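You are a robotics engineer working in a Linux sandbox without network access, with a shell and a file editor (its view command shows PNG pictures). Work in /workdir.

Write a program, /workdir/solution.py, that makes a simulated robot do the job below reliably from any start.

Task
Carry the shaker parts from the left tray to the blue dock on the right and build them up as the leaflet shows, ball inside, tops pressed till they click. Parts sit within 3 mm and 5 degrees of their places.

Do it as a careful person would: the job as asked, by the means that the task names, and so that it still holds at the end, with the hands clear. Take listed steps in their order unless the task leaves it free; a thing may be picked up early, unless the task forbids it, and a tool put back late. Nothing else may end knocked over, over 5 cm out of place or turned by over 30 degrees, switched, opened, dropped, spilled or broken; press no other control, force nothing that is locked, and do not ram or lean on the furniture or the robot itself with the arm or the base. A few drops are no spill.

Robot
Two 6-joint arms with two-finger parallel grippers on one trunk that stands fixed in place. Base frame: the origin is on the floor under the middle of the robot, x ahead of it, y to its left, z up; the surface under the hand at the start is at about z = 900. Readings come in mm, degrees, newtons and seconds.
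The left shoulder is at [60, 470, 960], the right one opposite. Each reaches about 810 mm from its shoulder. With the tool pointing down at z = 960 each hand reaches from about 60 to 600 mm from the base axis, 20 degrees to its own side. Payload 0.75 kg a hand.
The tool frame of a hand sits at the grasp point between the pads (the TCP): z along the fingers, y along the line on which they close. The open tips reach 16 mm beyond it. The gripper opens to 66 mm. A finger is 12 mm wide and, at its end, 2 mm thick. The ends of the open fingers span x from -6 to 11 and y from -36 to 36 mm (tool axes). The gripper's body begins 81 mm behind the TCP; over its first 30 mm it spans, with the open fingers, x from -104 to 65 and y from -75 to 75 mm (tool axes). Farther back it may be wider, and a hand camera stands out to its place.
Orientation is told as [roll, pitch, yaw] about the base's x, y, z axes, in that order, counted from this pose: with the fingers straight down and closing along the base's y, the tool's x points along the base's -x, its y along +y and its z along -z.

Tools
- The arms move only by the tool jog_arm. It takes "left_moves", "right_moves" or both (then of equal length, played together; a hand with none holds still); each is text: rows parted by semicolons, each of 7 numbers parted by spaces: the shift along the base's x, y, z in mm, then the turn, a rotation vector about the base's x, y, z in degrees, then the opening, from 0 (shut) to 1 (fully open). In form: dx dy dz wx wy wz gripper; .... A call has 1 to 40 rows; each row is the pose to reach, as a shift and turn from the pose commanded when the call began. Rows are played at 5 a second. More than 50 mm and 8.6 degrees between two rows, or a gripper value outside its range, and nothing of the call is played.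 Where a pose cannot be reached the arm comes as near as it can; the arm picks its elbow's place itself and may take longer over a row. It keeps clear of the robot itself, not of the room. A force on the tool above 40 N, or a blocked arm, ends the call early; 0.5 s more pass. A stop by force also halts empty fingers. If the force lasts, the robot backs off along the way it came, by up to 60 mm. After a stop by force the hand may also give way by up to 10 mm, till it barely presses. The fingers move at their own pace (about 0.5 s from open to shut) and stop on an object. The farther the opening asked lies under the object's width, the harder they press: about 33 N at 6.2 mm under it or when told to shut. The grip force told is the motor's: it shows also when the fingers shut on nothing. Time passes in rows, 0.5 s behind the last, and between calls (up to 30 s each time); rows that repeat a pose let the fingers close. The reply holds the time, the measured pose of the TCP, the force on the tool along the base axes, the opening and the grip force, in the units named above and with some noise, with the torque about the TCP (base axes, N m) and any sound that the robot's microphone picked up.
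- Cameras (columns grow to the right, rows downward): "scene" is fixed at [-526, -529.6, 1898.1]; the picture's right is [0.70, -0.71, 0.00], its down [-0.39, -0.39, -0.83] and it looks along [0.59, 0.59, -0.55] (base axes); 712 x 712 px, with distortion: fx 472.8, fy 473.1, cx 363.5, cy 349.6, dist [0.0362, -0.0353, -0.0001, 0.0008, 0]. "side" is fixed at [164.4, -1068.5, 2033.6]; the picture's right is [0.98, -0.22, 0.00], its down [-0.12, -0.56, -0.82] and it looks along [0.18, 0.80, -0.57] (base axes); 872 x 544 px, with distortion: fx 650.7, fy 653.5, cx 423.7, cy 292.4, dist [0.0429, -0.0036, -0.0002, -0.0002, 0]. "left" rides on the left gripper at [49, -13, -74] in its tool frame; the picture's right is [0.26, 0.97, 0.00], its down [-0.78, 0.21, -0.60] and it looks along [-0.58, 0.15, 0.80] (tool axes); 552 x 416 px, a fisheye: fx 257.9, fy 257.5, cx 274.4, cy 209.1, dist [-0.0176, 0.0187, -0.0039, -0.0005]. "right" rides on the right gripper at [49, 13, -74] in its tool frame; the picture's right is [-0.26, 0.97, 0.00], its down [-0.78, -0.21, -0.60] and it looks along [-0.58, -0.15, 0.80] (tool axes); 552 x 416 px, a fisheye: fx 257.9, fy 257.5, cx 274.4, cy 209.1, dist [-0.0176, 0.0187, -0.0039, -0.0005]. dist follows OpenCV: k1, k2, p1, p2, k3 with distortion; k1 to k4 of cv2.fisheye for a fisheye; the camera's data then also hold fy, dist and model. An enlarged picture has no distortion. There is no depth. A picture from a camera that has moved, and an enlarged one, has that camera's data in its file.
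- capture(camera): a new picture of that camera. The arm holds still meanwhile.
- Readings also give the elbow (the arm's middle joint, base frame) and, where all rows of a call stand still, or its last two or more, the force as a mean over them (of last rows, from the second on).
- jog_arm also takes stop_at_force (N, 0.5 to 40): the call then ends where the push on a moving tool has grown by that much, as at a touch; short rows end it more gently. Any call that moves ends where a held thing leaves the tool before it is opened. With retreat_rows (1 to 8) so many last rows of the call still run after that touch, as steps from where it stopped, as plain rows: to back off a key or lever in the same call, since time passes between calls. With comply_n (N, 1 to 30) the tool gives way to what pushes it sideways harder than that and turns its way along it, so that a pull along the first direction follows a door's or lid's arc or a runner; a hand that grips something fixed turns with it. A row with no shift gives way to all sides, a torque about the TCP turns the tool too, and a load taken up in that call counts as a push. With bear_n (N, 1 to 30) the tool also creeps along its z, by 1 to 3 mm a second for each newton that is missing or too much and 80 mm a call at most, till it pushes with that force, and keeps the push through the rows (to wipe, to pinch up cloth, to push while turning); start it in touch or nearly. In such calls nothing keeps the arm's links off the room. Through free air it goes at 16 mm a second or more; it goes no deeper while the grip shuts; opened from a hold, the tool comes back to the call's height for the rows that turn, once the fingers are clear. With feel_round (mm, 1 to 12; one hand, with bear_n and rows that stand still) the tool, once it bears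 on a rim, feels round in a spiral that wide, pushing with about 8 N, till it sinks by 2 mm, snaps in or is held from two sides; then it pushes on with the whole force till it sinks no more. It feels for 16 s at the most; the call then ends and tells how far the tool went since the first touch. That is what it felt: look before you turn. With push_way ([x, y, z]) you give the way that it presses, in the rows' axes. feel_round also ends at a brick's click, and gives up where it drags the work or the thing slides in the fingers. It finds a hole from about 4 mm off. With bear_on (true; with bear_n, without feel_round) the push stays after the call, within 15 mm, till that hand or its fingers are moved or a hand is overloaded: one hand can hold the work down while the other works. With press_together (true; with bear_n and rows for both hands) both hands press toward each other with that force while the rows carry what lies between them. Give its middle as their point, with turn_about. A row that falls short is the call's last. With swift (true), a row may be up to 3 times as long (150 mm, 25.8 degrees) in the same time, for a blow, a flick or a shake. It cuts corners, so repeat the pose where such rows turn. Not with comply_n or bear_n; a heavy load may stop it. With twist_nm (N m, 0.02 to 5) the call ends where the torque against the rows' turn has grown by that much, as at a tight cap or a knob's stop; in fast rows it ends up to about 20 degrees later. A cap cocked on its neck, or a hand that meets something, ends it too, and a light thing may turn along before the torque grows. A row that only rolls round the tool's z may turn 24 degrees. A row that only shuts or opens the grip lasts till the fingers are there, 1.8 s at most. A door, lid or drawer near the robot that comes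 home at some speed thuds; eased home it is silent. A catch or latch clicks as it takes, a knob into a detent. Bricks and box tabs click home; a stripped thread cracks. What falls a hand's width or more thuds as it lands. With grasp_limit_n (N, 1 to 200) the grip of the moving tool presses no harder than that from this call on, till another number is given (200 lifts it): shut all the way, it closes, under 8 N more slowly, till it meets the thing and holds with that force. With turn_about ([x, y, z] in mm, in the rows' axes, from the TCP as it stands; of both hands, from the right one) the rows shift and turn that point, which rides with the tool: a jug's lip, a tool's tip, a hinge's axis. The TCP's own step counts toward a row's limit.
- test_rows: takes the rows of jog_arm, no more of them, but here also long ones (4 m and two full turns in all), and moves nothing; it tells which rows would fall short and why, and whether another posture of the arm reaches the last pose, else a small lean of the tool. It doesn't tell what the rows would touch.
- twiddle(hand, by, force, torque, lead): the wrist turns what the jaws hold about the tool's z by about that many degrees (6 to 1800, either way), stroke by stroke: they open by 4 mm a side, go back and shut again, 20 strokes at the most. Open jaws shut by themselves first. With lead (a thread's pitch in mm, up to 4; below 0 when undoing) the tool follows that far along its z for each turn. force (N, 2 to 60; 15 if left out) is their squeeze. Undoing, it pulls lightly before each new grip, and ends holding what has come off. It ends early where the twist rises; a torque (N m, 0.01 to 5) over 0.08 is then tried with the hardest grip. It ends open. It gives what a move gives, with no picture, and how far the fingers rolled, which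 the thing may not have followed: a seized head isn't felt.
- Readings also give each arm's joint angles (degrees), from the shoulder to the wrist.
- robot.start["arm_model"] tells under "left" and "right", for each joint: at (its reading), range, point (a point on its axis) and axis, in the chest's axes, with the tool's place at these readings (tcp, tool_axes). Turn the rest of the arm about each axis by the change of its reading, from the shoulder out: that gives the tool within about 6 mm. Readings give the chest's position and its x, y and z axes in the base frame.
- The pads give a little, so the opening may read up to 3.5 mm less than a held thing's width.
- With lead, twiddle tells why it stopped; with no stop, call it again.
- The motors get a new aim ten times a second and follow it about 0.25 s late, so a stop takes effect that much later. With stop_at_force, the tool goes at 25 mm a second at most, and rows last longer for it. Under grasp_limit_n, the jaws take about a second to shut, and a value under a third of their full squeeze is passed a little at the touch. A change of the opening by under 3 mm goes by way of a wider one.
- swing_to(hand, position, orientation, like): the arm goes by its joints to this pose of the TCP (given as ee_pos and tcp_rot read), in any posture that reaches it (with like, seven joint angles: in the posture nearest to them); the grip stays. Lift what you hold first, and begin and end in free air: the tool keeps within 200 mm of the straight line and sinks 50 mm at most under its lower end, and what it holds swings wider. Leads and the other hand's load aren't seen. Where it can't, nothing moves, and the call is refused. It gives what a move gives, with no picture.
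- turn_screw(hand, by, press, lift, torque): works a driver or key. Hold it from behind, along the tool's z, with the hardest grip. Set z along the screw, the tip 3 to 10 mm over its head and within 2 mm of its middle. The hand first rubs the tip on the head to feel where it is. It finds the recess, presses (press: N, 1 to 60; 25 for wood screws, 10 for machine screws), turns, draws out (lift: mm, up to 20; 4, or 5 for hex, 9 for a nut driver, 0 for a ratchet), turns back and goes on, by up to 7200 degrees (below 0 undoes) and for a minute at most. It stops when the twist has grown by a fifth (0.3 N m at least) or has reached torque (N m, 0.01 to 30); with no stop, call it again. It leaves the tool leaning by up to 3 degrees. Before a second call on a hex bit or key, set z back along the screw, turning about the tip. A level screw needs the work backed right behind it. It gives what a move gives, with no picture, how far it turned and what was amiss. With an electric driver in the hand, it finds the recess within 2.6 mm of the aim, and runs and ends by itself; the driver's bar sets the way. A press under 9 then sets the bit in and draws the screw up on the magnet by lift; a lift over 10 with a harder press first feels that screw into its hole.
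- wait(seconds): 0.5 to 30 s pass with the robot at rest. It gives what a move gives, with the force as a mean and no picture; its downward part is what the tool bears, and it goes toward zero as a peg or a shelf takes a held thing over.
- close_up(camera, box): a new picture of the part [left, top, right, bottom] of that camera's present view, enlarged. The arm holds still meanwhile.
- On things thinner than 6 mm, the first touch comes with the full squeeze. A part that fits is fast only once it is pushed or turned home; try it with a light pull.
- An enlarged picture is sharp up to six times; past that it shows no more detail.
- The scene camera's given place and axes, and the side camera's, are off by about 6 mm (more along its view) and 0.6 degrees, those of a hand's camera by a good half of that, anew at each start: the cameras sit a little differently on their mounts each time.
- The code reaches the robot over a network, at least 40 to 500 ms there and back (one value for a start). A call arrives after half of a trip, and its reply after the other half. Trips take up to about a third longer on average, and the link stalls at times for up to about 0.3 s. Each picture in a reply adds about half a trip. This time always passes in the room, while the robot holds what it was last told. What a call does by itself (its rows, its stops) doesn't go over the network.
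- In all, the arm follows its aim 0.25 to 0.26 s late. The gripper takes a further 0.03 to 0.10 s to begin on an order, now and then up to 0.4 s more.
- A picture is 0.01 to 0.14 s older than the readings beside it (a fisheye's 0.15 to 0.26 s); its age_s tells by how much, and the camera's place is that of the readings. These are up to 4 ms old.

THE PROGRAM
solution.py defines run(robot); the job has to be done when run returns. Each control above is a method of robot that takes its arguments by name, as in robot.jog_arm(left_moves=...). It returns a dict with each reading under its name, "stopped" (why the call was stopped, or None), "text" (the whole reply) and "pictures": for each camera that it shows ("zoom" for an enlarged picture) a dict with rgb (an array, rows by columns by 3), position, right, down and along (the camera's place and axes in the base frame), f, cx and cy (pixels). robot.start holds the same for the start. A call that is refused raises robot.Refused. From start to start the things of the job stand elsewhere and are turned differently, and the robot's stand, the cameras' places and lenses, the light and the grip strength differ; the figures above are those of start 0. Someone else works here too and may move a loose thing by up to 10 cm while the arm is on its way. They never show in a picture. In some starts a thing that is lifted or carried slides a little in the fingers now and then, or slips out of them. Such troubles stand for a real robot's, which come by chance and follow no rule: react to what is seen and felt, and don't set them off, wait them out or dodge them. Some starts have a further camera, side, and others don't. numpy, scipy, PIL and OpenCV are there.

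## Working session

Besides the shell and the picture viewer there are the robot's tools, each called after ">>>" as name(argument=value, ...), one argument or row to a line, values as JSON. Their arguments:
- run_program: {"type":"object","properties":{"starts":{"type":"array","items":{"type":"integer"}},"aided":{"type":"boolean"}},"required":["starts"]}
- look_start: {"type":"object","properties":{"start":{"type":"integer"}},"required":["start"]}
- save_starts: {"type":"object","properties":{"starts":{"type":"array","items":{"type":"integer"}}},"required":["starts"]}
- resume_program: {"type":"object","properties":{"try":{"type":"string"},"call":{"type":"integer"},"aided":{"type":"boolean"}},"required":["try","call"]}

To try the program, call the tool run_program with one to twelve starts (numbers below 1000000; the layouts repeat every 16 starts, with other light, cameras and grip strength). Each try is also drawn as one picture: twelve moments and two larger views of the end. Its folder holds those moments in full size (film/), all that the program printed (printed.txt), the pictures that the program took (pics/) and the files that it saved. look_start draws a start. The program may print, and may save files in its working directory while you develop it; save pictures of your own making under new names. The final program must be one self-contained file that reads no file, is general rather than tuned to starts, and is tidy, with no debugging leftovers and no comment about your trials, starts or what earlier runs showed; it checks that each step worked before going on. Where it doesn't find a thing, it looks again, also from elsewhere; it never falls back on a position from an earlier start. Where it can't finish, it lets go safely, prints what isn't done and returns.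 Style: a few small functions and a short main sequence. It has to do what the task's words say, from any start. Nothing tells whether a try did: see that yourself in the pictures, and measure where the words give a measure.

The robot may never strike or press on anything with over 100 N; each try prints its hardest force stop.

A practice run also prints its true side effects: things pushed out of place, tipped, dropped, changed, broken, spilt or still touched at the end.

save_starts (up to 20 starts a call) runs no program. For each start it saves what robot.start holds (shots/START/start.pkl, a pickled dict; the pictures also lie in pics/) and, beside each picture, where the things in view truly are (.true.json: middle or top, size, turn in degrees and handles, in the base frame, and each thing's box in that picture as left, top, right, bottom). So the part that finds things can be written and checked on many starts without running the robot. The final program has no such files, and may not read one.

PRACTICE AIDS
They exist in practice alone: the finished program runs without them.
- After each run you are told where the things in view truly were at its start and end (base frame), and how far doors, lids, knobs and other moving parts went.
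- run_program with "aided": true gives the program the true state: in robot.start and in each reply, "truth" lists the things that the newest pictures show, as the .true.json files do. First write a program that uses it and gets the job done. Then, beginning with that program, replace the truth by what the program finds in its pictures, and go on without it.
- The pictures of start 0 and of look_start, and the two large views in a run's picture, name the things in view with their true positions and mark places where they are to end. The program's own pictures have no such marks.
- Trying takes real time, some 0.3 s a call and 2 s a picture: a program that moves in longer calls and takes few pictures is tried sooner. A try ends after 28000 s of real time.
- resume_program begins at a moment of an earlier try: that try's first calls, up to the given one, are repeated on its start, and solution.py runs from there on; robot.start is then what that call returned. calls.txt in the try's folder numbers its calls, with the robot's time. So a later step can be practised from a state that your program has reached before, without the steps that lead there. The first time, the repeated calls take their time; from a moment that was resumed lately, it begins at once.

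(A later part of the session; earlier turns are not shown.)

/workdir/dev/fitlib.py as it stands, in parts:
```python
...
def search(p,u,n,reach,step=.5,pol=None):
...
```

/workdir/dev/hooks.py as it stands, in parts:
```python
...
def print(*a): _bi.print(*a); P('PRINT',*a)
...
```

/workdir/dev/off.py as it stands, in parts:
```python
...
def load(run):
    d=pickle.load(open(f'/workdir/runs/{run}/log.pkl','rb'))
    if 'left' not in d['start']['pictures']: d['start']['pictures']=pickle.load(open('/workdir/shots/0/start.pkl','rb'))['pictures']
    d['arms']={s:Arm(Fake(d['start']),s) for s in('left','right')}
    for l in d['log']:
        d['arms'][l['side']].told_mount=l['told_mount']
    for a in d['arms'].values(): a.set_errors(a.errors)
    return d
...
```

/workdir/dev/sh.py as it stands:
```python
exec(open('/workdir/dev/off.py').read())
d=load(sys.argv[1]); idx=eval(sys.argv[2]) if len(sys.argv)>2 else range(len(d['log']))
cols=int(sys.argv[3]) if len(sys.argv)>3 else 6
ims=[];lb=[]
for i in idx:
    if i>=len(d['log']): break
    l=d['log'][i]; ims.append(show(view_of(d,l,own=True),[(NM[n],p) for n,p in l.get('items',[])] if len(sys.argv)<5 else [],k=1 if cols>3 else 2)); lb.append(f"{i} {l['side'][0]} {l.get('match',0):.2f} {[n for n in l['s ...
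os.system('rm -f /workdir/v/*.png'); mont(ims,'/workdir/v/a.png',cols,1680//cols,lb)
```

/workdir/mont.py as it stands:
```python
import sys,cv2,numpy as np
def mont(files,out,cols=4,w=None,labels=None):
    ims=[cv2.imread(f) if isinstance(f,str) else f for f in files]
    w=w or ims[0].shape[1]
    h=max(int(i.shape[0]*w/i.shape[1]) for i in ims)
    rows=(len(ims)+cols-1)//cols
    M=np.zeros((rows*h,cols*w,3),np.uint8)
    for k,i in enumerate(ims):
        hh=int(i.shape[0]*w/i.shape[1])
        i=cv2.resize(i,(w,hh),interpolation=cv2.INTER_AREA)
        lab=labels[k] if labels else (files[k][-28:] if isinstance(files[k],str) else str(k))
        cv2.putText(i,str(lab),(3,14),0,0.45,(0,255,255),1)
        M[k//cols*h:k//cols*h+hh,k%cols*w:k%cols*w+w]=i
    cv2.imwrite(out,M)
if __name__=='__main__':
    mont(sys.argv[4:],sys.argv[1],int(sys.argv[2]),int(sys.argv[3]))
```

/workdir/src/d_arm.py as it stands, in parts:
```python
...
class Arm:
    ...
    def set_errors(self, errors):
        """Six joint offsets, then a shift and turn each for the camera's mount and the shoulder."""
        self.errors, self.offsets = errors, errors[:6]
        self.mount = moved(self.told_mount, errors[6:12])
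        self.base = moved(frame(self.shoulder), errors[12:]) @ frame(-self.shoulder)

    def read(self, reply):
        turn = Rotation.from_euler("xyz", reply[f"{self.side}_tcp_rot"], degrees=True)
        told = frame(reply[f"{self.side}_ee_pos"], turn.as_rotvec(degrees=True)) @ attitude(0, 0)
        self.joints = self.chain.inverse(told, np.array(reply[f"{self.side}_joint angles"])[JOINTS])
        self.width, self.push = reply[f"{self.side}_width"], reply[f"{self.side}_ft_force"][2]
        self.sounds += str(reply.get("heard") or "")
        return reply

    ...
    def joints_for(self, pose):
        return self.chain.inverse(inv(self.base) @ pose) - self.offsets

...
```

```bash
cd /workdir && grep -v "scan/" runs/017_start3/out.txt | cut -c1-230 | head -60; cat dev/known.py; python - <<'E'
import pickle,numpy as np
np.set_printoptions(precision=1,suppress=True,linewidth=200)
d=pickle.load(open('runs/017_start3/log.pkl','rb'))
for p in d['plays']:
    if 243<=p['call']<=266: print(p['call'],p['side'],p['pose'][:3,3],p['pose'][:3,2].round(2),p['push'],p['width'],p['stack'][:4])
E
```

```text
[4] calibrated [ 371.02 -471.49   -0.08  343.76  177.74    0.73]
[14] scan ((array([297.12,  97.74, 900.  ]), 0, 30), ['strainer', 'jigger', 'cap'], 0)
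[21] scan ((array([293.76, 257.74, 900.  ]), 0, 30), ['strainer', 'jigger', 'cap', 'tin', 'ball'], 0)
[29] scan ((array([255.26, 372.72, 899.87]),), ['strainer', 'jigger', 'cap', 'tin', 'ball'], 3)
[35] scan ((array([350.8,  10. , 900. ]),), ['jigger', 'cap', 'tin', 'ball'], 4)
[41] scan ((array([303.03, 191.36, 899.93]),), ['jigger', 'cap', 'tin', 'ball'], 4)
[41] free_spot [308.32 -50.   900.  ]
[44]   #23 l pick/fetch tin 0.91 d [-0.2  -0.98  0.68 -0.13  0.08] at [255.1 371.9 953.3] lean 0.2 ([252.0, 371.0, 953.0], 0)
[49]   #24 l pick/fetch tin 0.91 d [ 0.04 -0.33  0.39 -0.04  0.01] at [255.1 371.6 953.7] lean 0.2 ([252.0, 371.0, 953.0], 0)
[54]   #25 l pick/fetch tin 0.88 d [ 0.15  0.   -0.11  0.06 -0.02] at [255.2 371.6 953.6] lean 0.2 ([252.0, 371.0, 953.0], 0)
[58]   #26 l check_hold/pick tin 0.92 d [ 0.24  0.47 -0.11 -0.17 -0.44] at [253.9 371.4 983.3] lean 1.0 ([252.0, 371.0, 983.0], 1)
[58] pick ('left', 'tin', 'tilt 15 width 53.8')
[64]   #27 l check_hold/lower tin 0.91 d [-0.18 -0.27 -0.14  0.04  0.08] at [308.1 -49.4 958.7] lean 1.3 ([306.0, -50.0, 959.0], 1)
[80]   #28 l check_hold/lower tin 0.89 d [ 0.31 -0.85  0.17 -0.02 -0.02] at [308.9 -51.  953.2] lean 0.5 ([307.0, -51.0, 953.0], 1)
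[80] lower (True, array([ 0.72, -1.48,  0.41]), 0.5)
[85]   #29 l set_down/fetch tin 0.83 d [ 0.52 -1.4   0.22  0.04  0.05] at [308.9 -51.4 953. ] lean 0.1 ([307.0, -52.0, 953.0], 0)
[90]   #30 r pick/fetch tin 0.78 d [ 0.07 -2.13  0.04  0.08  0.07] at [309.  -53.6 953.1] lean 0.2 ([307.0, -52.0, 953.0], 0)
[94]   #31 r pick/fetch tin 0.82 d [-0.15 -0.11  0.24  0.08  0.1 ] at [309.  -53.8 953.3] lean 0.3 ([307.0, -52.0, 953.0], 0)
[99]   #32 r pick/fetch tin 0.80 d [-0.44 -0.21  0.74 -0.08  0.03] at [308.6 -53.9 954. ] lean 0.3 ([307.0, -52.0, 953.0], 0)
[103]   #33 r check_hold/pick tin 0.87 d [-0.87  0.62  1.4   0.53 -0.13] at [306.9 -53.9 985. ] lean 0.9 ([306.0, -52.0, 983.0], 1)
[103] pick ('right', 'tin', 'tilt 0 width 53.6')
[108]   #34 r check_hold/build_in tin 0.92 d [ 0.35  0.28 -0.17  0.05 -0.06] at [ 407.7 -437.3 1021.6] lean 0.5 ([407.0, -436.0, 1020.0], 0)
[111]   #35 r build_in/install shaker seat 0.99 d [-0.3   0.04  0.84 -0.14 -0.12] at [ 370.7 -439.4  928.8] lean 0.2
[114]   #36 r check_hold/lower tin 0.86 d [-0.31  0.15 -0.16 -0.03  0.16] at [ 370.5 -439.9 1011.1] lean 0.4 ([371.0, -439.0, 1010.0], 0)
[149]   #37 r check_hold/lower tin 0.78 d [-1.86  0.94 -0.85  0.42  1.73] at [ 372.7 -438.9  969. ] lean 1.1 ([371.0, -438.0, 969.0], 0)
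[149] lower (True, array([ 2.82,  1.23, -0.61]), 15.3)
[157]   #38 r verify/install tin 0.90 d [-0.19 -0.23  0.74  0.14  0.51] at [ 370.9 -439.7  970.4] lean 0.4 ([371.0, -438.0, 969.0], 0)
[157] install ('tin', 186.1)
[168] scan ((array([364.61, 293.36, 903.89]), 0, 30), ['jigger', 'cap', 'ball'], 5)
[172] scan ((array([350.8,  10. , 900. ]),), ['jigger', 'cap', 'ball'], 5)
[177] scan ((array([357.67, 151.41, 901.93]),), ['jigger', 'cap', 'ball'], 5)
[177] free_spot [308.32 -50.   900.  ]
[180]   #51 l pick/fetch ball 0.92 d [-0.55 -0.87  0.4   0.   -0.  ] at [364.  291.9 920.3] lean 0.0 ([361.0, 292.0, 920.0], 0)
[185]   #52 l pick/fetch ball 0.95 d [ 0.17 -0.31  0.04  0.    0.  ] at [364.2 291.6 920.3] lean 0.0 ([361.0, 292.0, 920.0], 0)
[193]   #53 l pick/fetch ball 0.95 d [-0.03 -0.05  0.31  0.   -0.  ] at [364.1 291.6 920.6] lean 0.0 ([361.0, 292.0, 920.0], 0)
[197]   #54 l check_hold/pick ball 0.88 d [-0.37 -1.66 -1.2   0.   -0.  ] at [364.5 290.8 948.7] lean 0.3 ([361.0, 293.0, 949.0], 1)
[197] pick ('left', 'ball', 'tilt 10 width 30.4')
[204]   #55 l check_hold/lower ball 0.85 d [ 0.4  -0.08 -1.89  0.    0.  ] at [308.5 -48.8 922.7] lean 1.0 ([305.0, -48.0, 926.0], 1)
[220]   #56 l check_hold/lower ball 0.79 d [-0.39 -0.12  0.06  0.   -0.  ] at [308.2 -50.6 914.5] lean 0.6 ([305.0, -50.0, 917.0], 1)
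[220] lower (True, array([-0.05, -0.76, -1.47]), 0.9)
[225]   #57 l set_down/fetch ball 0.94 d [-1.24  0.27  0.05 -0.   -0.  ] at [307.1 -49.7 916. ] lean 0.0 ([305.0, -49.0, 916.0], 1)
[231]   #58 r pick/fetch ball 0.97 d [-0.68 -0.73  0.66  0.   -0.  ] at [306.4 -50.5 916.7] lean 0.0 ([305.0, -49.0, 916.0], 1)
[235]   #59 r pick/fetch ball 0.96 d [ 0.09  0.16  0.47 -0.    0.  ] at [306.5 -50.3 917.2] lean 0.0 ([305.0, -49.0, 916.0], 1)
[240]   #60 r pick/fetch ball 0.90 d [-0.17  0.04  0.09 -0.   -0.  ] at [306.3 -50.3 917.3] lean 0.0 ([305.0, -49.0, 916.0], 1)
[244]   #61 r check_hold/pick ball 0.84 d [ 0.12  1.57  1.34 -0.    0.  ] at [304.7 -50.6 936.2] lean 1.7 ([303.0, -50.0, 936.0], 3)
[244] pick ('right', 'ball', 'tilt 0 width 30.3')
[249]   #62 r check_hold/build_in ball 0.96 d [ 0.14  0.41  0.78 -0.    0.  ] at [ 407.3 -436.9 1067. ] lean 0.6 ([406.0, -435.0, 1067.0], 1)
[251]   #63 r build_in/install tin 0.88 d [ 0.11  0.06 -0.6  -0.    0.12] at [ 371.1 -439.6  969.8] lean 0.5 ([371.0, -438.0, 969.0], 0)
[261]   #64 r verify/install ball 0.00 d [0. 0. 0. 0. 0.] at [ 370.9 -439.6  937. ] lean 0.5 ([415.0, -449.0, 1064.0], 2)
[261] PRINT Trying again: the ball does not show where it was expected.
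[276] scan ((array([ 371.14, -439.23,  999.96]), 0, 30), ['jigger', 'cap'], 5)
[290] scan ((array([ 371.14, -439.23,  999.96]), 45, 25), ['jigger', 'cap'], 5)
[300] scan ((array([ 371.14, -439.23,  999.96]), -45, 35), ['jigger', 'cap'], 5)
[309] scan ((array([ 317.27, -382.26,  900.  ]), 0, 30), ['jigger', 'cap'], 5)
[313] scan ((array([ 321.02, -542.26,  900.  ]), 0, 30), ['jigger', 'cap'], 5)
[320] scan ((array([ 477.27, -382.26,  900.  ]), 0, 30), ['jigger', 'cap'], 5)
[330] scan ((array([ 481.02, -542.26,  900.  ]), 0, 30), ['jigger', 'cap'], 5)
[334] scan ((array([ 310.55, -222.26,  900.  ]), 0, 30), ['jigger', 'cap'], 5)
[338] scan ((array([ 470.55, -222.26,  900.  ]), 0, 30), ['jigger', 'cap'], 5)
[344] scan ((array([303.84, -62.26, 900.  ]), 0, 30), ['jigger', 'cap'], 5)
import pickle,glob,os,numpy as np
K=pickle.load(open('/workdir/dev/KNOWN.pkl','rb')) if os.path.exists('/workdir/dev/KNOWN.pkl') else {}
for s,x in pickle.load(open('/workdir/dev/CAL.pkl','rb')).items():
    c=pickle.load(open(f'/workdir/shots/{s}/start.pkl','rb'))['pictures']['scene']; K.setdefault(round(float(np.sum(c['position']))+c['f'],1),x)
for f in glob.glob('/workdir/runs/*/log.pkl'):
    if not os.path.exists(f+'.seen'):
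        d=pickle.load(open(f,'rb')); open(f+'.seen','w')
        if 'key' in d: K[d['key']]=d['x']
pickle.dump(K,open('/workdir/dev/KNOWN.pkl','wb'))
print('KNOWN='+repr({k:np.round(v,4).tolist() for k,v in K.items()}))
245 right [ 305.7  -47.6 1091.4] [-0. -0. -1.] -6.4 30.3 ['move', 'travel', 'build_in', 'install']
246 right [ 411.1 -437.3 1090.9] [ 0.  0. -1.] -4.3 30.3 ['move', 'travel', 'build_in', 'install']
247 right [ 410.6 -437.  1074.4] [ 0.  0. -1.] 1.6 30.3 ['move', 'travel', 'build_in', 'install']
252 right [ 374.2 -440.2 1060.2] [ 0. -0. -1.] 2.9 30.3 ['move', 'settle', 'build_in', 'install']
253 right [ 375.  -439.8 1056.4] [ 0. -0. -1.] 2.6 30.3 ['move', 'settle', 'build_in', 'install']
254 right [ 373.7 -439.2 1026.4] [ 0. -0. -1.] 2.0 30.3 ['move', 'settle', 'build_in', 'install']
255 right [ 374.9 -439.  1023.2] [ 0. -0. -1.] -0.9 30.3 ['move', 'settle', 'build_in', 'install']
256 right [ 375.4 -439.  1023.3] [ 0.  0. -1.] 0.5 30.9 ['grip', 'release', 'build_in', 'install']
257 right [ 376.  -439.4 1069.6] [-0.  0. -1.] -5.4 30.9 ['move', 'release', 'build_in', 'install']
258 right [ 376.5 -439.9 1072. ] [ 0. -0. -1.] -2.7 31.4 ['grip', 'release', 'build_in', 'install']
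259 right [ 419.2 -450.3 1071.1] [-0.  0. -1.] -5.5 31.4 ['move', 'settle', 'verify', 'install']
262 left [ 243.9  432.4 1247.4] [ 0.1 -0.  -1. ] -7.8 65.4 ['move', 'let_go', 'run', 'run']
263 left [ 243.9  432.4 1247.6] [ 0.1 -0.  -1. ] -7.0 65.4 ['grip', 'let_go', 'run', 'run']
264 right [ 419.5 -451.1 1113.6] [-0.  0. -1.] -6.9 31.6 ['move', 'let_go', 'run', 'run']
265 right [ 419.6 -451.2 1113.7] [-0.  0. -1.] -5.2 31.6 ['grip', 'let_go', 'run', 'run']
266 left [ 244.   433.1 1249.3] [ 0.1 -0.  -1. ] -5.7 65.4 ['move', 'park', 'make_way', 'look']
```

```bash
cd /workdir && ls runs/017_start3 runs/017_start3/film | head -40; sed -n 245,266p runs/017_start3/calls.txt | cut -c1-300
```

```text
runs/017_start3:
calls.txt
film
film.png
log.pkl
out.txt
pics
printed.txt
solution.py

runs/017_start3/film:
00_0s.png
01_23s.png
02_57s.png
03_87s.png
04_112s.png
05_143s.png
06_168s.png
07_216s.png
08_275s.png
09_346s.png
10_433s.png
11_518s.png
245 307.8 s jog_arm
246 311.6 s jog_arm
247 312.8 s jog_arm
248 313.8 s wait
249 313.9 s close_up
250 315.3 s wait
251 315.3 s close_up
252 317.4 s jog_arm
253 318.6 s jog_arm
254 320.1 s jog_arm
255 321.3 s jog_arm
256 328.1 s jog_arm
257 330.4 s jog_arm
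258 336.2 s jog_arm
259 338.0 s jog_arm
260 339.1 s wait
261 339.1 s close_up
262 341.3 s jog_arm
263 342.3 s jog_arm
264 344.3 s jog_arm
265 345.2 s jog_arm
266 346.5 s jog_arm
```

```bash
cd /workdir && python dev/sh.py 017_start3 "[30,31,38,62,63,64]" 3 bare; python - <<'E'
import json,glob
for f in sorted(glob.glob('/workdir/shots/3/pics/*scene.true.json')):
    for t in json.load(open(f))['things']: print(t)
E
```

```text
{'name': 'shaker tin', 'centre': [252.0, 371.0, 953.0], 'size': [57.0, 57.0, 105.0], 'yaw': -40.0, 'tilt': 0, 'foot_top_z': [900.0, 1005.0], 'box': [240, 348, 265, 397]}
{'name': 'chilling ball', 'centre': [361.0, 292.0, 920.0], 'size': [32.0, 32.0, 32.0], 'yaw': -59.0, 'tilt': 0, 'foot_top_z': [904.0, 936.0], 'box': [303, 382, 314, 396]}
{'name': 'copper jigger', 'centre': [431.0, -7.0, 935.0], 'size': [40.0, 40.0, 71.0], 'yaw': 92.0, 'tilt': 0, 'foot_top_z': [900.0, 971.0], 'box': [389, 399, 408, 437]}
{'name': 'strainer top', 'centre': [288.0, 87.0, 930.0], 'size': [63.0, 63.0, 52.0], 'yaw': -110.0, 'tilt': 0, 'foot_top_z': [904.0, 956.0], 'box': [301, 403, 314, 433]}
{'name': 'shaker cap', 'centre': [362.0, 66.0, 915.0], 'size': [34.0, 34.0, 23.0], 'yaw': -100.0, 'tilt': 0, 'foot_top_z': [904.0, 927.0], 'box': [345, 414, 361, 427]}
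{'name': 'drying tray', 'centre': [341.0, 177.0, 906.0], 'size': [270.0, 190.0, 12.0], 'yaw': -89.0, 'tilt': 0, 'foot_top_z': [900.0, 912.0], 'box': [261, 391, 388, 439]}
{'name': 'plastic cup', 'centre': [350.0, 410.0, 944.0], 'size': [66.0, 66.0, 88.0], 'yaw': -90.0, 'tilt': 0, 'foot_top_z': [900.0, 988.0], 'box': [272, 346, 300, 387]}
{'name': 'plastic cup', 'centre': [460.0, 410.0, 944.0], 'size': [66.0, 66.0, 88.0], 'yaw': 10.0, 'tilt': 0, 'foot_top_z': [900.0, 988.0]}
{'name': 'lane two send button', 'centre': [571.0, 102.0, 902.0], 'handles': [[571.0, 102.0, 903.0]], 'moves': 'slides', 'axis': [0.0, 0.0, -1.0], 'now': -0.0, 'shut_open': [0.0, 2.0], 'box': [423, 405, 436, 409]}
{'name': 'lane three send button', 'centre': [557.0, -130.0, 902.0], 'handles': [[557.0, -130.0, 903.0]], 'moves': 'slides', 'axis': [0.0, 0.0, -1.0], 'now': -0.0, 'shut_open': [0.0, 2.0], 'box': [476, 440, 489, 446]}
{'name': 'plastic cup', 'centre': [310.0, 510.0, 944.0], 'size': [66.0, 66.0, 88.0], 'yaw': 60.0, 'tilt': 0, 'foot_top_z': [900.0, 988.0], 'box': [242, 338, 269, 377]}
{'name': 'plastic cup', 'centre': [420.0, 500.0, 944.0], 'size': [66.0, 66.0, 88.0], 'yaw': -40.0, 'tilt': 0, 'foot_top_z': [900.0, 988.0], 'box': [285, 334, 310, 373]}
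{'name': 'lane one send button', 'centre': [600.0, 337.0, 902.0], 'handles': [[600.0, 337.0, 903.0]], 'moves': 'slides', 'axis': [0.0, 0.0, -1.0], 'now': -0.0, 'shut_open': [0.0, 2.0], 'box': [386, 376, 397, 380]}
{'name': 'shaker dock', 'centre': [370.0, -470.0, 920.0], 'size': [170.0, 100.0, 40.0], 'yaw': -90.0, 'tilt': 0, 'foot_top_z': [900.0, 940.0], 'box': [450, 493, 563, 562]}
{'name': 'lane four send button', 'centre': [561.0, -361.0, 902.0], 'handles': [[561.0, -361.0, 903.0]], 'moves': 'slides', 'axis': [0.0, 0.0, -1.0], 'now': -0.0, 'shut_open': [0.0, 2.0], 'box': [549, 481, 565, 488]}
```

View /workdir/v/a.png

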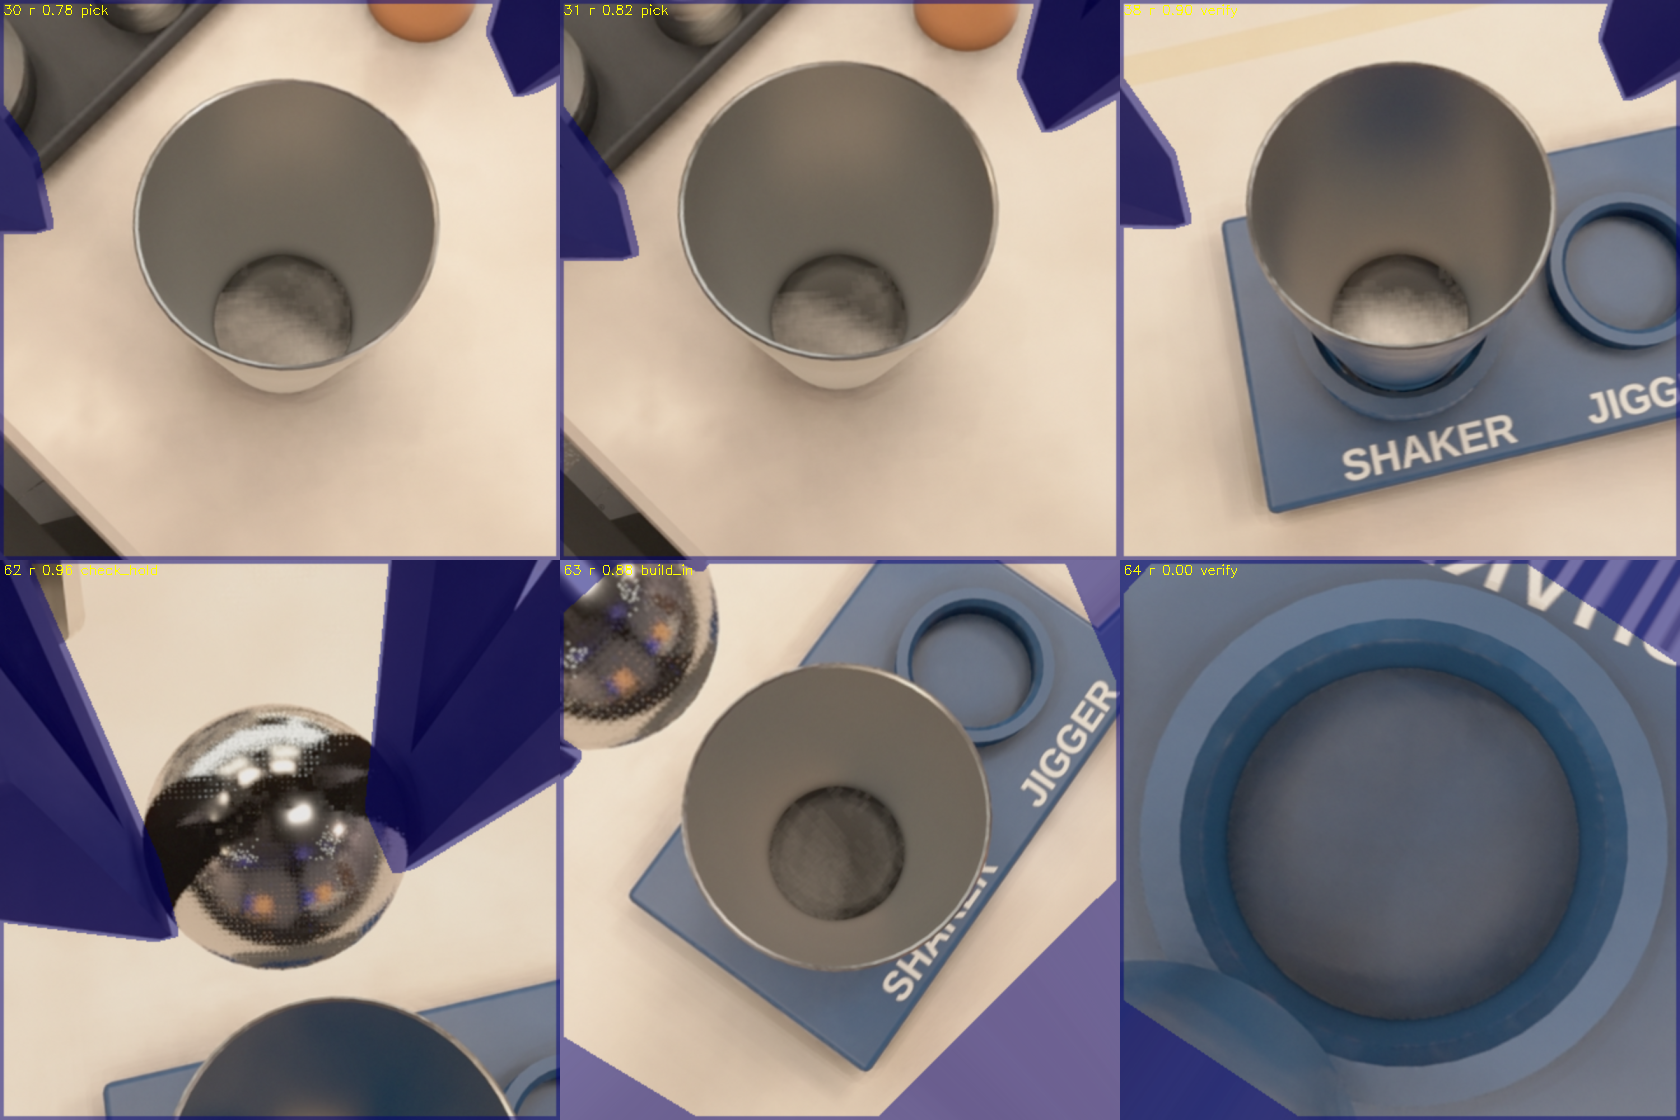

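```bash
cd /workdir && python - <<'E'
exec(open('dev/off.py').read())
np.set_printoptions(precision=1,suppress=True,linewidth=200)
d=load('017_start3')
for p in d['plays'][-8:]:
    a=d['arms'][p['side']]; a.set_errors(d['x'][:18] if p['side']=='left' else d['x'][18:36])
    print(p['call'],p['side'],p['pose'][:3,3],p['q'],p['aim'],a.joints_for(p['pose']),p['stack'][:3])
print(a.chain.limits.T)
E
grep -n "PRINT" runs/017_start3/out.txt | cut -c1-200; python - <<'E'
import re,collections
R=collections.defaultdict(list)
for l in open('/workdir/runs/017_start3/out.txt'):
    m=re.search(r'scan/\w+ (\w+) ([\d.]+) d .* at \[(.*?)\] lean',l)
    if m: R[m[1]].append((float(m[2]),tuple(round(float(v)) for v in m[3].split()[:2])))
for k,v in R.items(): print(k,len(v),sorted(v,reverse=True)[:22])
E
```

```text
436 right [ 450.5 -155.7 1147.2] [ 32.1  36.6  18.   19.  116.8 -49.2] [ 10.7 -28.9  87.3   2.1 114.7   1.5] [ 32.1  36.6  18.   19.  116.8 -49.2] ['move', 'travel', 'park']
437 right [ 450.5 -155.7 1147.2] [ 32.1  36.6  18.   19.  116.8 -49.2] [ 10.7 -28.9  87.3   2.1 114.7   1.5] [ 32.1  36.6  18.   19.  116.8 -49.2] ['move', 'travel', 'park']
438 left [ 245.2  432.2 1248. ] [  9.4 -23.8  75.    3.  123.4   1.7] [ 10.  -23.5  74.6   2.4 123.5   1.7] [  9.4 -23.8  75.    3.  123.4   1.7] ['move', 'let_go', 'run']
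439 left [ 245.1  432.1 1248.2] [  9.4 -23.7  74.9   3.  123.4   1.8] [ 10.  -23.5  74.6   2.4 123.5   1.7] [  9.4 -23.7  74.9   3.  123.4   1.8] ['grip', 'let_go', 'run']
440 right [ 450.5 -155.7 1147.2] [ 32.1  36.6  18.   19.  116.8 -49.2] [ 10.7 -28.9  87.3   2.1 114.7   1.5] [ 32.1  36.6  18.   19.  116.8 -49.2] ['move', 'let_go', 'run']
441 left [ 243.8  433.  1248.8] [  9.2 -23.8  74.8   3.  123.8   1.7] [  9.5 -23.9  74.6   2.8 123.5   1.7] [  9.2 -23.8  74.8   3.  123.8   1.7] ['move', 'park', 'run']
442 left [ 248.2  431.  1207.4] [  9.6 -27.6  87.    2.9 115.7   1.3] [ 10.6 -28.7  88.1   2.2 115.    1.9] [  9.6 -27.6  87.    2.9 115.7   1.3] ['move', 'travel', 'park']
443 right [ 450.5 -155.7 1147.2] [ 32.1  36.6  18.   19.  116.8 -49.2] [ 10.7 -28.9  87.3   2.1 114.7   1.5] [ 32.1  36.6  18.   19.  116.8 -49.2] ['move', 'park', 'run']
[[-175. -104.    2. -175. -105. -175.]
 [ 175.   70.  178.  175.  126.  175.]]
77:[261] PRINT Trying again: the ball does not show where it was expected.
191:[437] PRINT Trying again: row 1 steps farther than a row can; nothing moved.
192:[440] PRINT Giving up: row 1 steps farther than a row can; nothing moved.
cup 21 [(0.68, (354, 411)), (0.65, (313, 511)), (0.64, (464, 410)), (0.63, (425, 502)), (0.45, (284, 96)), (0.42, (377, -537)), (0.38, (369, -511)), (0.38, (268, 291)), (0.37, (271, 119)), (0.35, (367, -514)), (0.35, (343, -451)), (0.33, (368, -516)), (0.27, (449, -535)), (0.24, (264, 290)), (0.23, (447, -396)), (0.21, (264, 290)), (0.19, (282, -549)), (0.19, (265, 118)), (0.18, (294, -378)), (0.18, (264, 118)), (0.12, (218, -412))]
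strainer 10 [(0.74, (290, 88)), (0.33, (364, -528)), (0.29, (350, 76)), (0.26, (353, 74)), (0.25, (364, -508)), (0.23, (359, 77)), (0.22, (352, -502)), (0.22, (350, 84)), (0.19, (359, -513)), (0.18, (348, -520))]
jigger 12 [(0.97, (435, -8)), (0.5, (357, -509)), (0.42, (364, -534)), (0.41, (353, -487)), (0.41, (352, -518)), (0.37, (340, -514)), (0.32, (340, -502)), (0.31, (326, -493)), (0.3, (332, 104)), (0.29, (365, -476)), (0.27, (342, -457)), (0.27, (336, 307))]
cap 34 [(0.84, (365, 67)), (0.47, (361, 296)), (0.45, (396, -404)), (0.44, (330, -541)), (0.43, (199, 217)), (0.4, (367, -519)), (0.4, (359, -512)), (0.4, (206, -297)), (0.39, (369, -511)), (0.38, (363, 295)), (0.38, (326, -538)), (0.37, (364, 294)), (0.36, (331, -532)), (0.35, (368, -514)), (0.34, (367, -509)), (0.34, (361, 297)), (0.33, (326, -410)), (0.32, (396, -393)), (0.32, (362, -513)), (0.32, (206, -273)), (0.3, (359, -517)), (0.3, (206, -33))]
ball 36 [(0.84, (364, 293)), (0.68, (365, 293)), (0.47, (366, -510)), (0.46, (555, 116)), (0.46, (368, -510)), (0.45, (363, -518)), (0.44, (543, -358)), (0.43, (362, -508)), (0.41, (372, -522)), (0.4, (556, 108)), (0.39, (583, 336)), (0.37, (421, 50)), (0.36, (369, -511)), (0.35, (546, 525)), (0.35, (430, -18)), (0.34, (545, -358)), (0.34, (365, -515)), (0.33, (583, 341)), (0.33, (209, -419)), (0.31, (557, -132)), (0.31, (388, 223)), (0.3, (388, 223))]
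tin 2 [(0.68, (255, 373)), (0.48, (270, 99))]
```

```bash
cd /workdir && python - <<'E'
exec(open('dev/off.py').read())
np.set_printoptions(precision=1,suppress=True,linewidth=200)
d=load('017_start3')
for p in d['plays'][-22:-6]:
    print(p['call'],p['side'],p['pose'][:3,3],p['q'],p['aim'],p['push'],p['stack'][:4])
E
tail -22 runs/017_start3/calls.txt; cat runs/017_start3/printed.txt | head -20
```

```text
368 left [ 341.4  298.2 1173.6] [ 30.3 -12.8  83.4   2.   94.5   3.3] [ 30.6 -12.8  82.7   1.5  94.2   3.8] -4.9 ['move', 'travel', 'look', 'scan']
375 left [ 194.   420.  1187.7] [ 20.2 -41.4  99.5   1.2 110.7   8.5] [ 19.9 -42.2 100.3   1.  110.7   8.1] 5.0 ['move', 'travel', 'look', 'scan']
378 left [ 334.2  415.7 1175.4] [ 10.3 -21.8  91.1   1.8  95.7   4.3] [ 10.5 -21.7  90.7   1.3  95.2   4.4] -4.7 ['move', 'travel', 'look', 'scan']
384 left [ 334.7  415.2 1176.6] [ 10.2 -21.7  90.8   2.   95.7   4.2] [ 10.3 -21.9  90.6   1.7  95.5   4.3] -2.8 ['move', 'park', 'make_way', 'look']
385 left [ 247.1  431.2 1204.4] [  9.9 -27.8  87.8   2.6 115.5   1.6] [ 10.4 -28.7  87.5   2.4 115.4   1.7] -5.7 ['move', 'travel', 'park', 'make_way']
386 right [ 260.2 -458.  1185. ] [ -8.3 -27.9  92.9  14.  111.1 -66.9] [ -7.3 -28.2  93.8  13.5 110.  -66.5] 0.3 ['move', 'travel', 'look', 'scan']
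400 right [ 230.3 -571.3 1183.6] [-41.8 -28.3  93.4  13.5 111.  -66.5] [-41.1 -28.4  93.2  13.  110.  -65.9] -4.9 ['move', 'travel', 'look', 'scan']
405 right [ 413.6 -450.5 1183.9] [ -3.5  -0.2  66.9  13.2 108.  -56.1] [ -2.6  -1.2  67.8  12.4 106.8 -55.9] -7.3 ['move', 'travel', 'look', 'scan']
409 right [ 397.1 -581.1 1184.4] [-24.5   0.1  66.4  12.6 108.1 -55.7] [-24.2  -1.   67.6  11.9 106.5 -55.5] -5.7 ['move', 'travel', 'look', 'scan']
420 right [ 291.6 -317.9 1184.2] [ 24.6 -15.   82.6  13.5 107.5 -60.6] [ 25.9 -15.1  82.5  12.8 106.3 -59.8] -5.1 ['move', 'travel', 'look', 'scan']
423 right [ 429.8 -308.8 1182.8] [ 17.7  10.5  53.1  13.2 110.6 -53.7] [ 18.2  10.3  52.7  12.3 110.  -53.4] -8.6 ['move', 'travel', 'look', 'scan']
427 right [ 308.2 -156.2 1181.8] [ 45.7   9.2  54.8  13.2 109.9 -53.8] [ 46.1   9.   54.3  12.5 109.6 -53.6] -7.6 ['move', 'travel', 'look', 'scan']
431 right [ 451.1 -156.6 1135.2] [ 32.2  30.6  31.8  17.4 108.9 -51.5] [ 32.5  29.6  32.1  16.9 108.2 -51.5] -8.4 ['move', 'travel', 'look', 'scan']
435 right [ 450.5 -155.6 1147.1] [ 32.1  36.6  18.1  19.  116.8 -49.2] [ 32.3  36.7  15.9  18.6 117.3 -48.9] -4.3 ['move', 'park', 'make_way', 'look']
436 right [ 450.5 -155.7 1147.2] [ 32.1  36.6  18.   19.  116.8 -49.2] [ 10.7 -28.9  87.3   2.1 114.7   1.5] -4.0 ['move', 'travel', 'park', 'make_way']
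437 right [ 450.5 -155.7 1147.2] [ 32.1  36.6  18.   19.  116.8 -49.2] [ 10.7 -28.9  87.3   2.1 114.7   1.5] -4.0 ['move', 'travel', 'park', 'make_way']
419 489.7 s close_up
420 493.1 s jog_arm
421 494.2 s wait
422 494.3 s close_up
423 497.4 s jog_arm
424 498.4 s wait
425 498.5 s close_up
426 499.6 s close_up
427 502.4 s jog_arm
428 503.5 s wait
429 503.6 s close_up
430 504.6 s close_up
431 507.0 s jog_arm
432 508.1 s wait
433 508.2 s close_up
434 509.2 s close_up
435 511.8 s jog_arm
436 512.6 s jog_arm
437 514.8 s jog_arm
438 515.8 s jog_arm
439 517.0 s jog_arm
440 518.4 s jog_arm
Trying again: the ball does not show where it was expected.
Trying again: row 1 steps farther than a row can; nothing moved.
Giving up: row 1 steps farther than a row can; nothing moved.
Traceback (most recent call last):
  File "solution.py", line 1234, in run
    try: _run(_Spy(robot))
         ~~~~^^^^^^^^^^^^^
  File "solution.py", line 1162, in run
    park(scene, arm)
    ~~~~^^^^^^^^^^^^
  File "solution.py", line 834, in park
    arm.move(raised(arm.pose, max(COUNTER + 250 - arm.pose[2, 3], 0)))
    ~~~~~~~~^^^^^^^^^^^^^^^^^^^^^^^^^^^^^^^^^^^^^^^^^^^^^^^^^^^^^^^^^^
  File "solution.py", line 597, in move
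    self.play(aims[first:first + 40])
    ~~~~~~~~~^^^^^^^^^^^^^^^^^^^^^^^^
```

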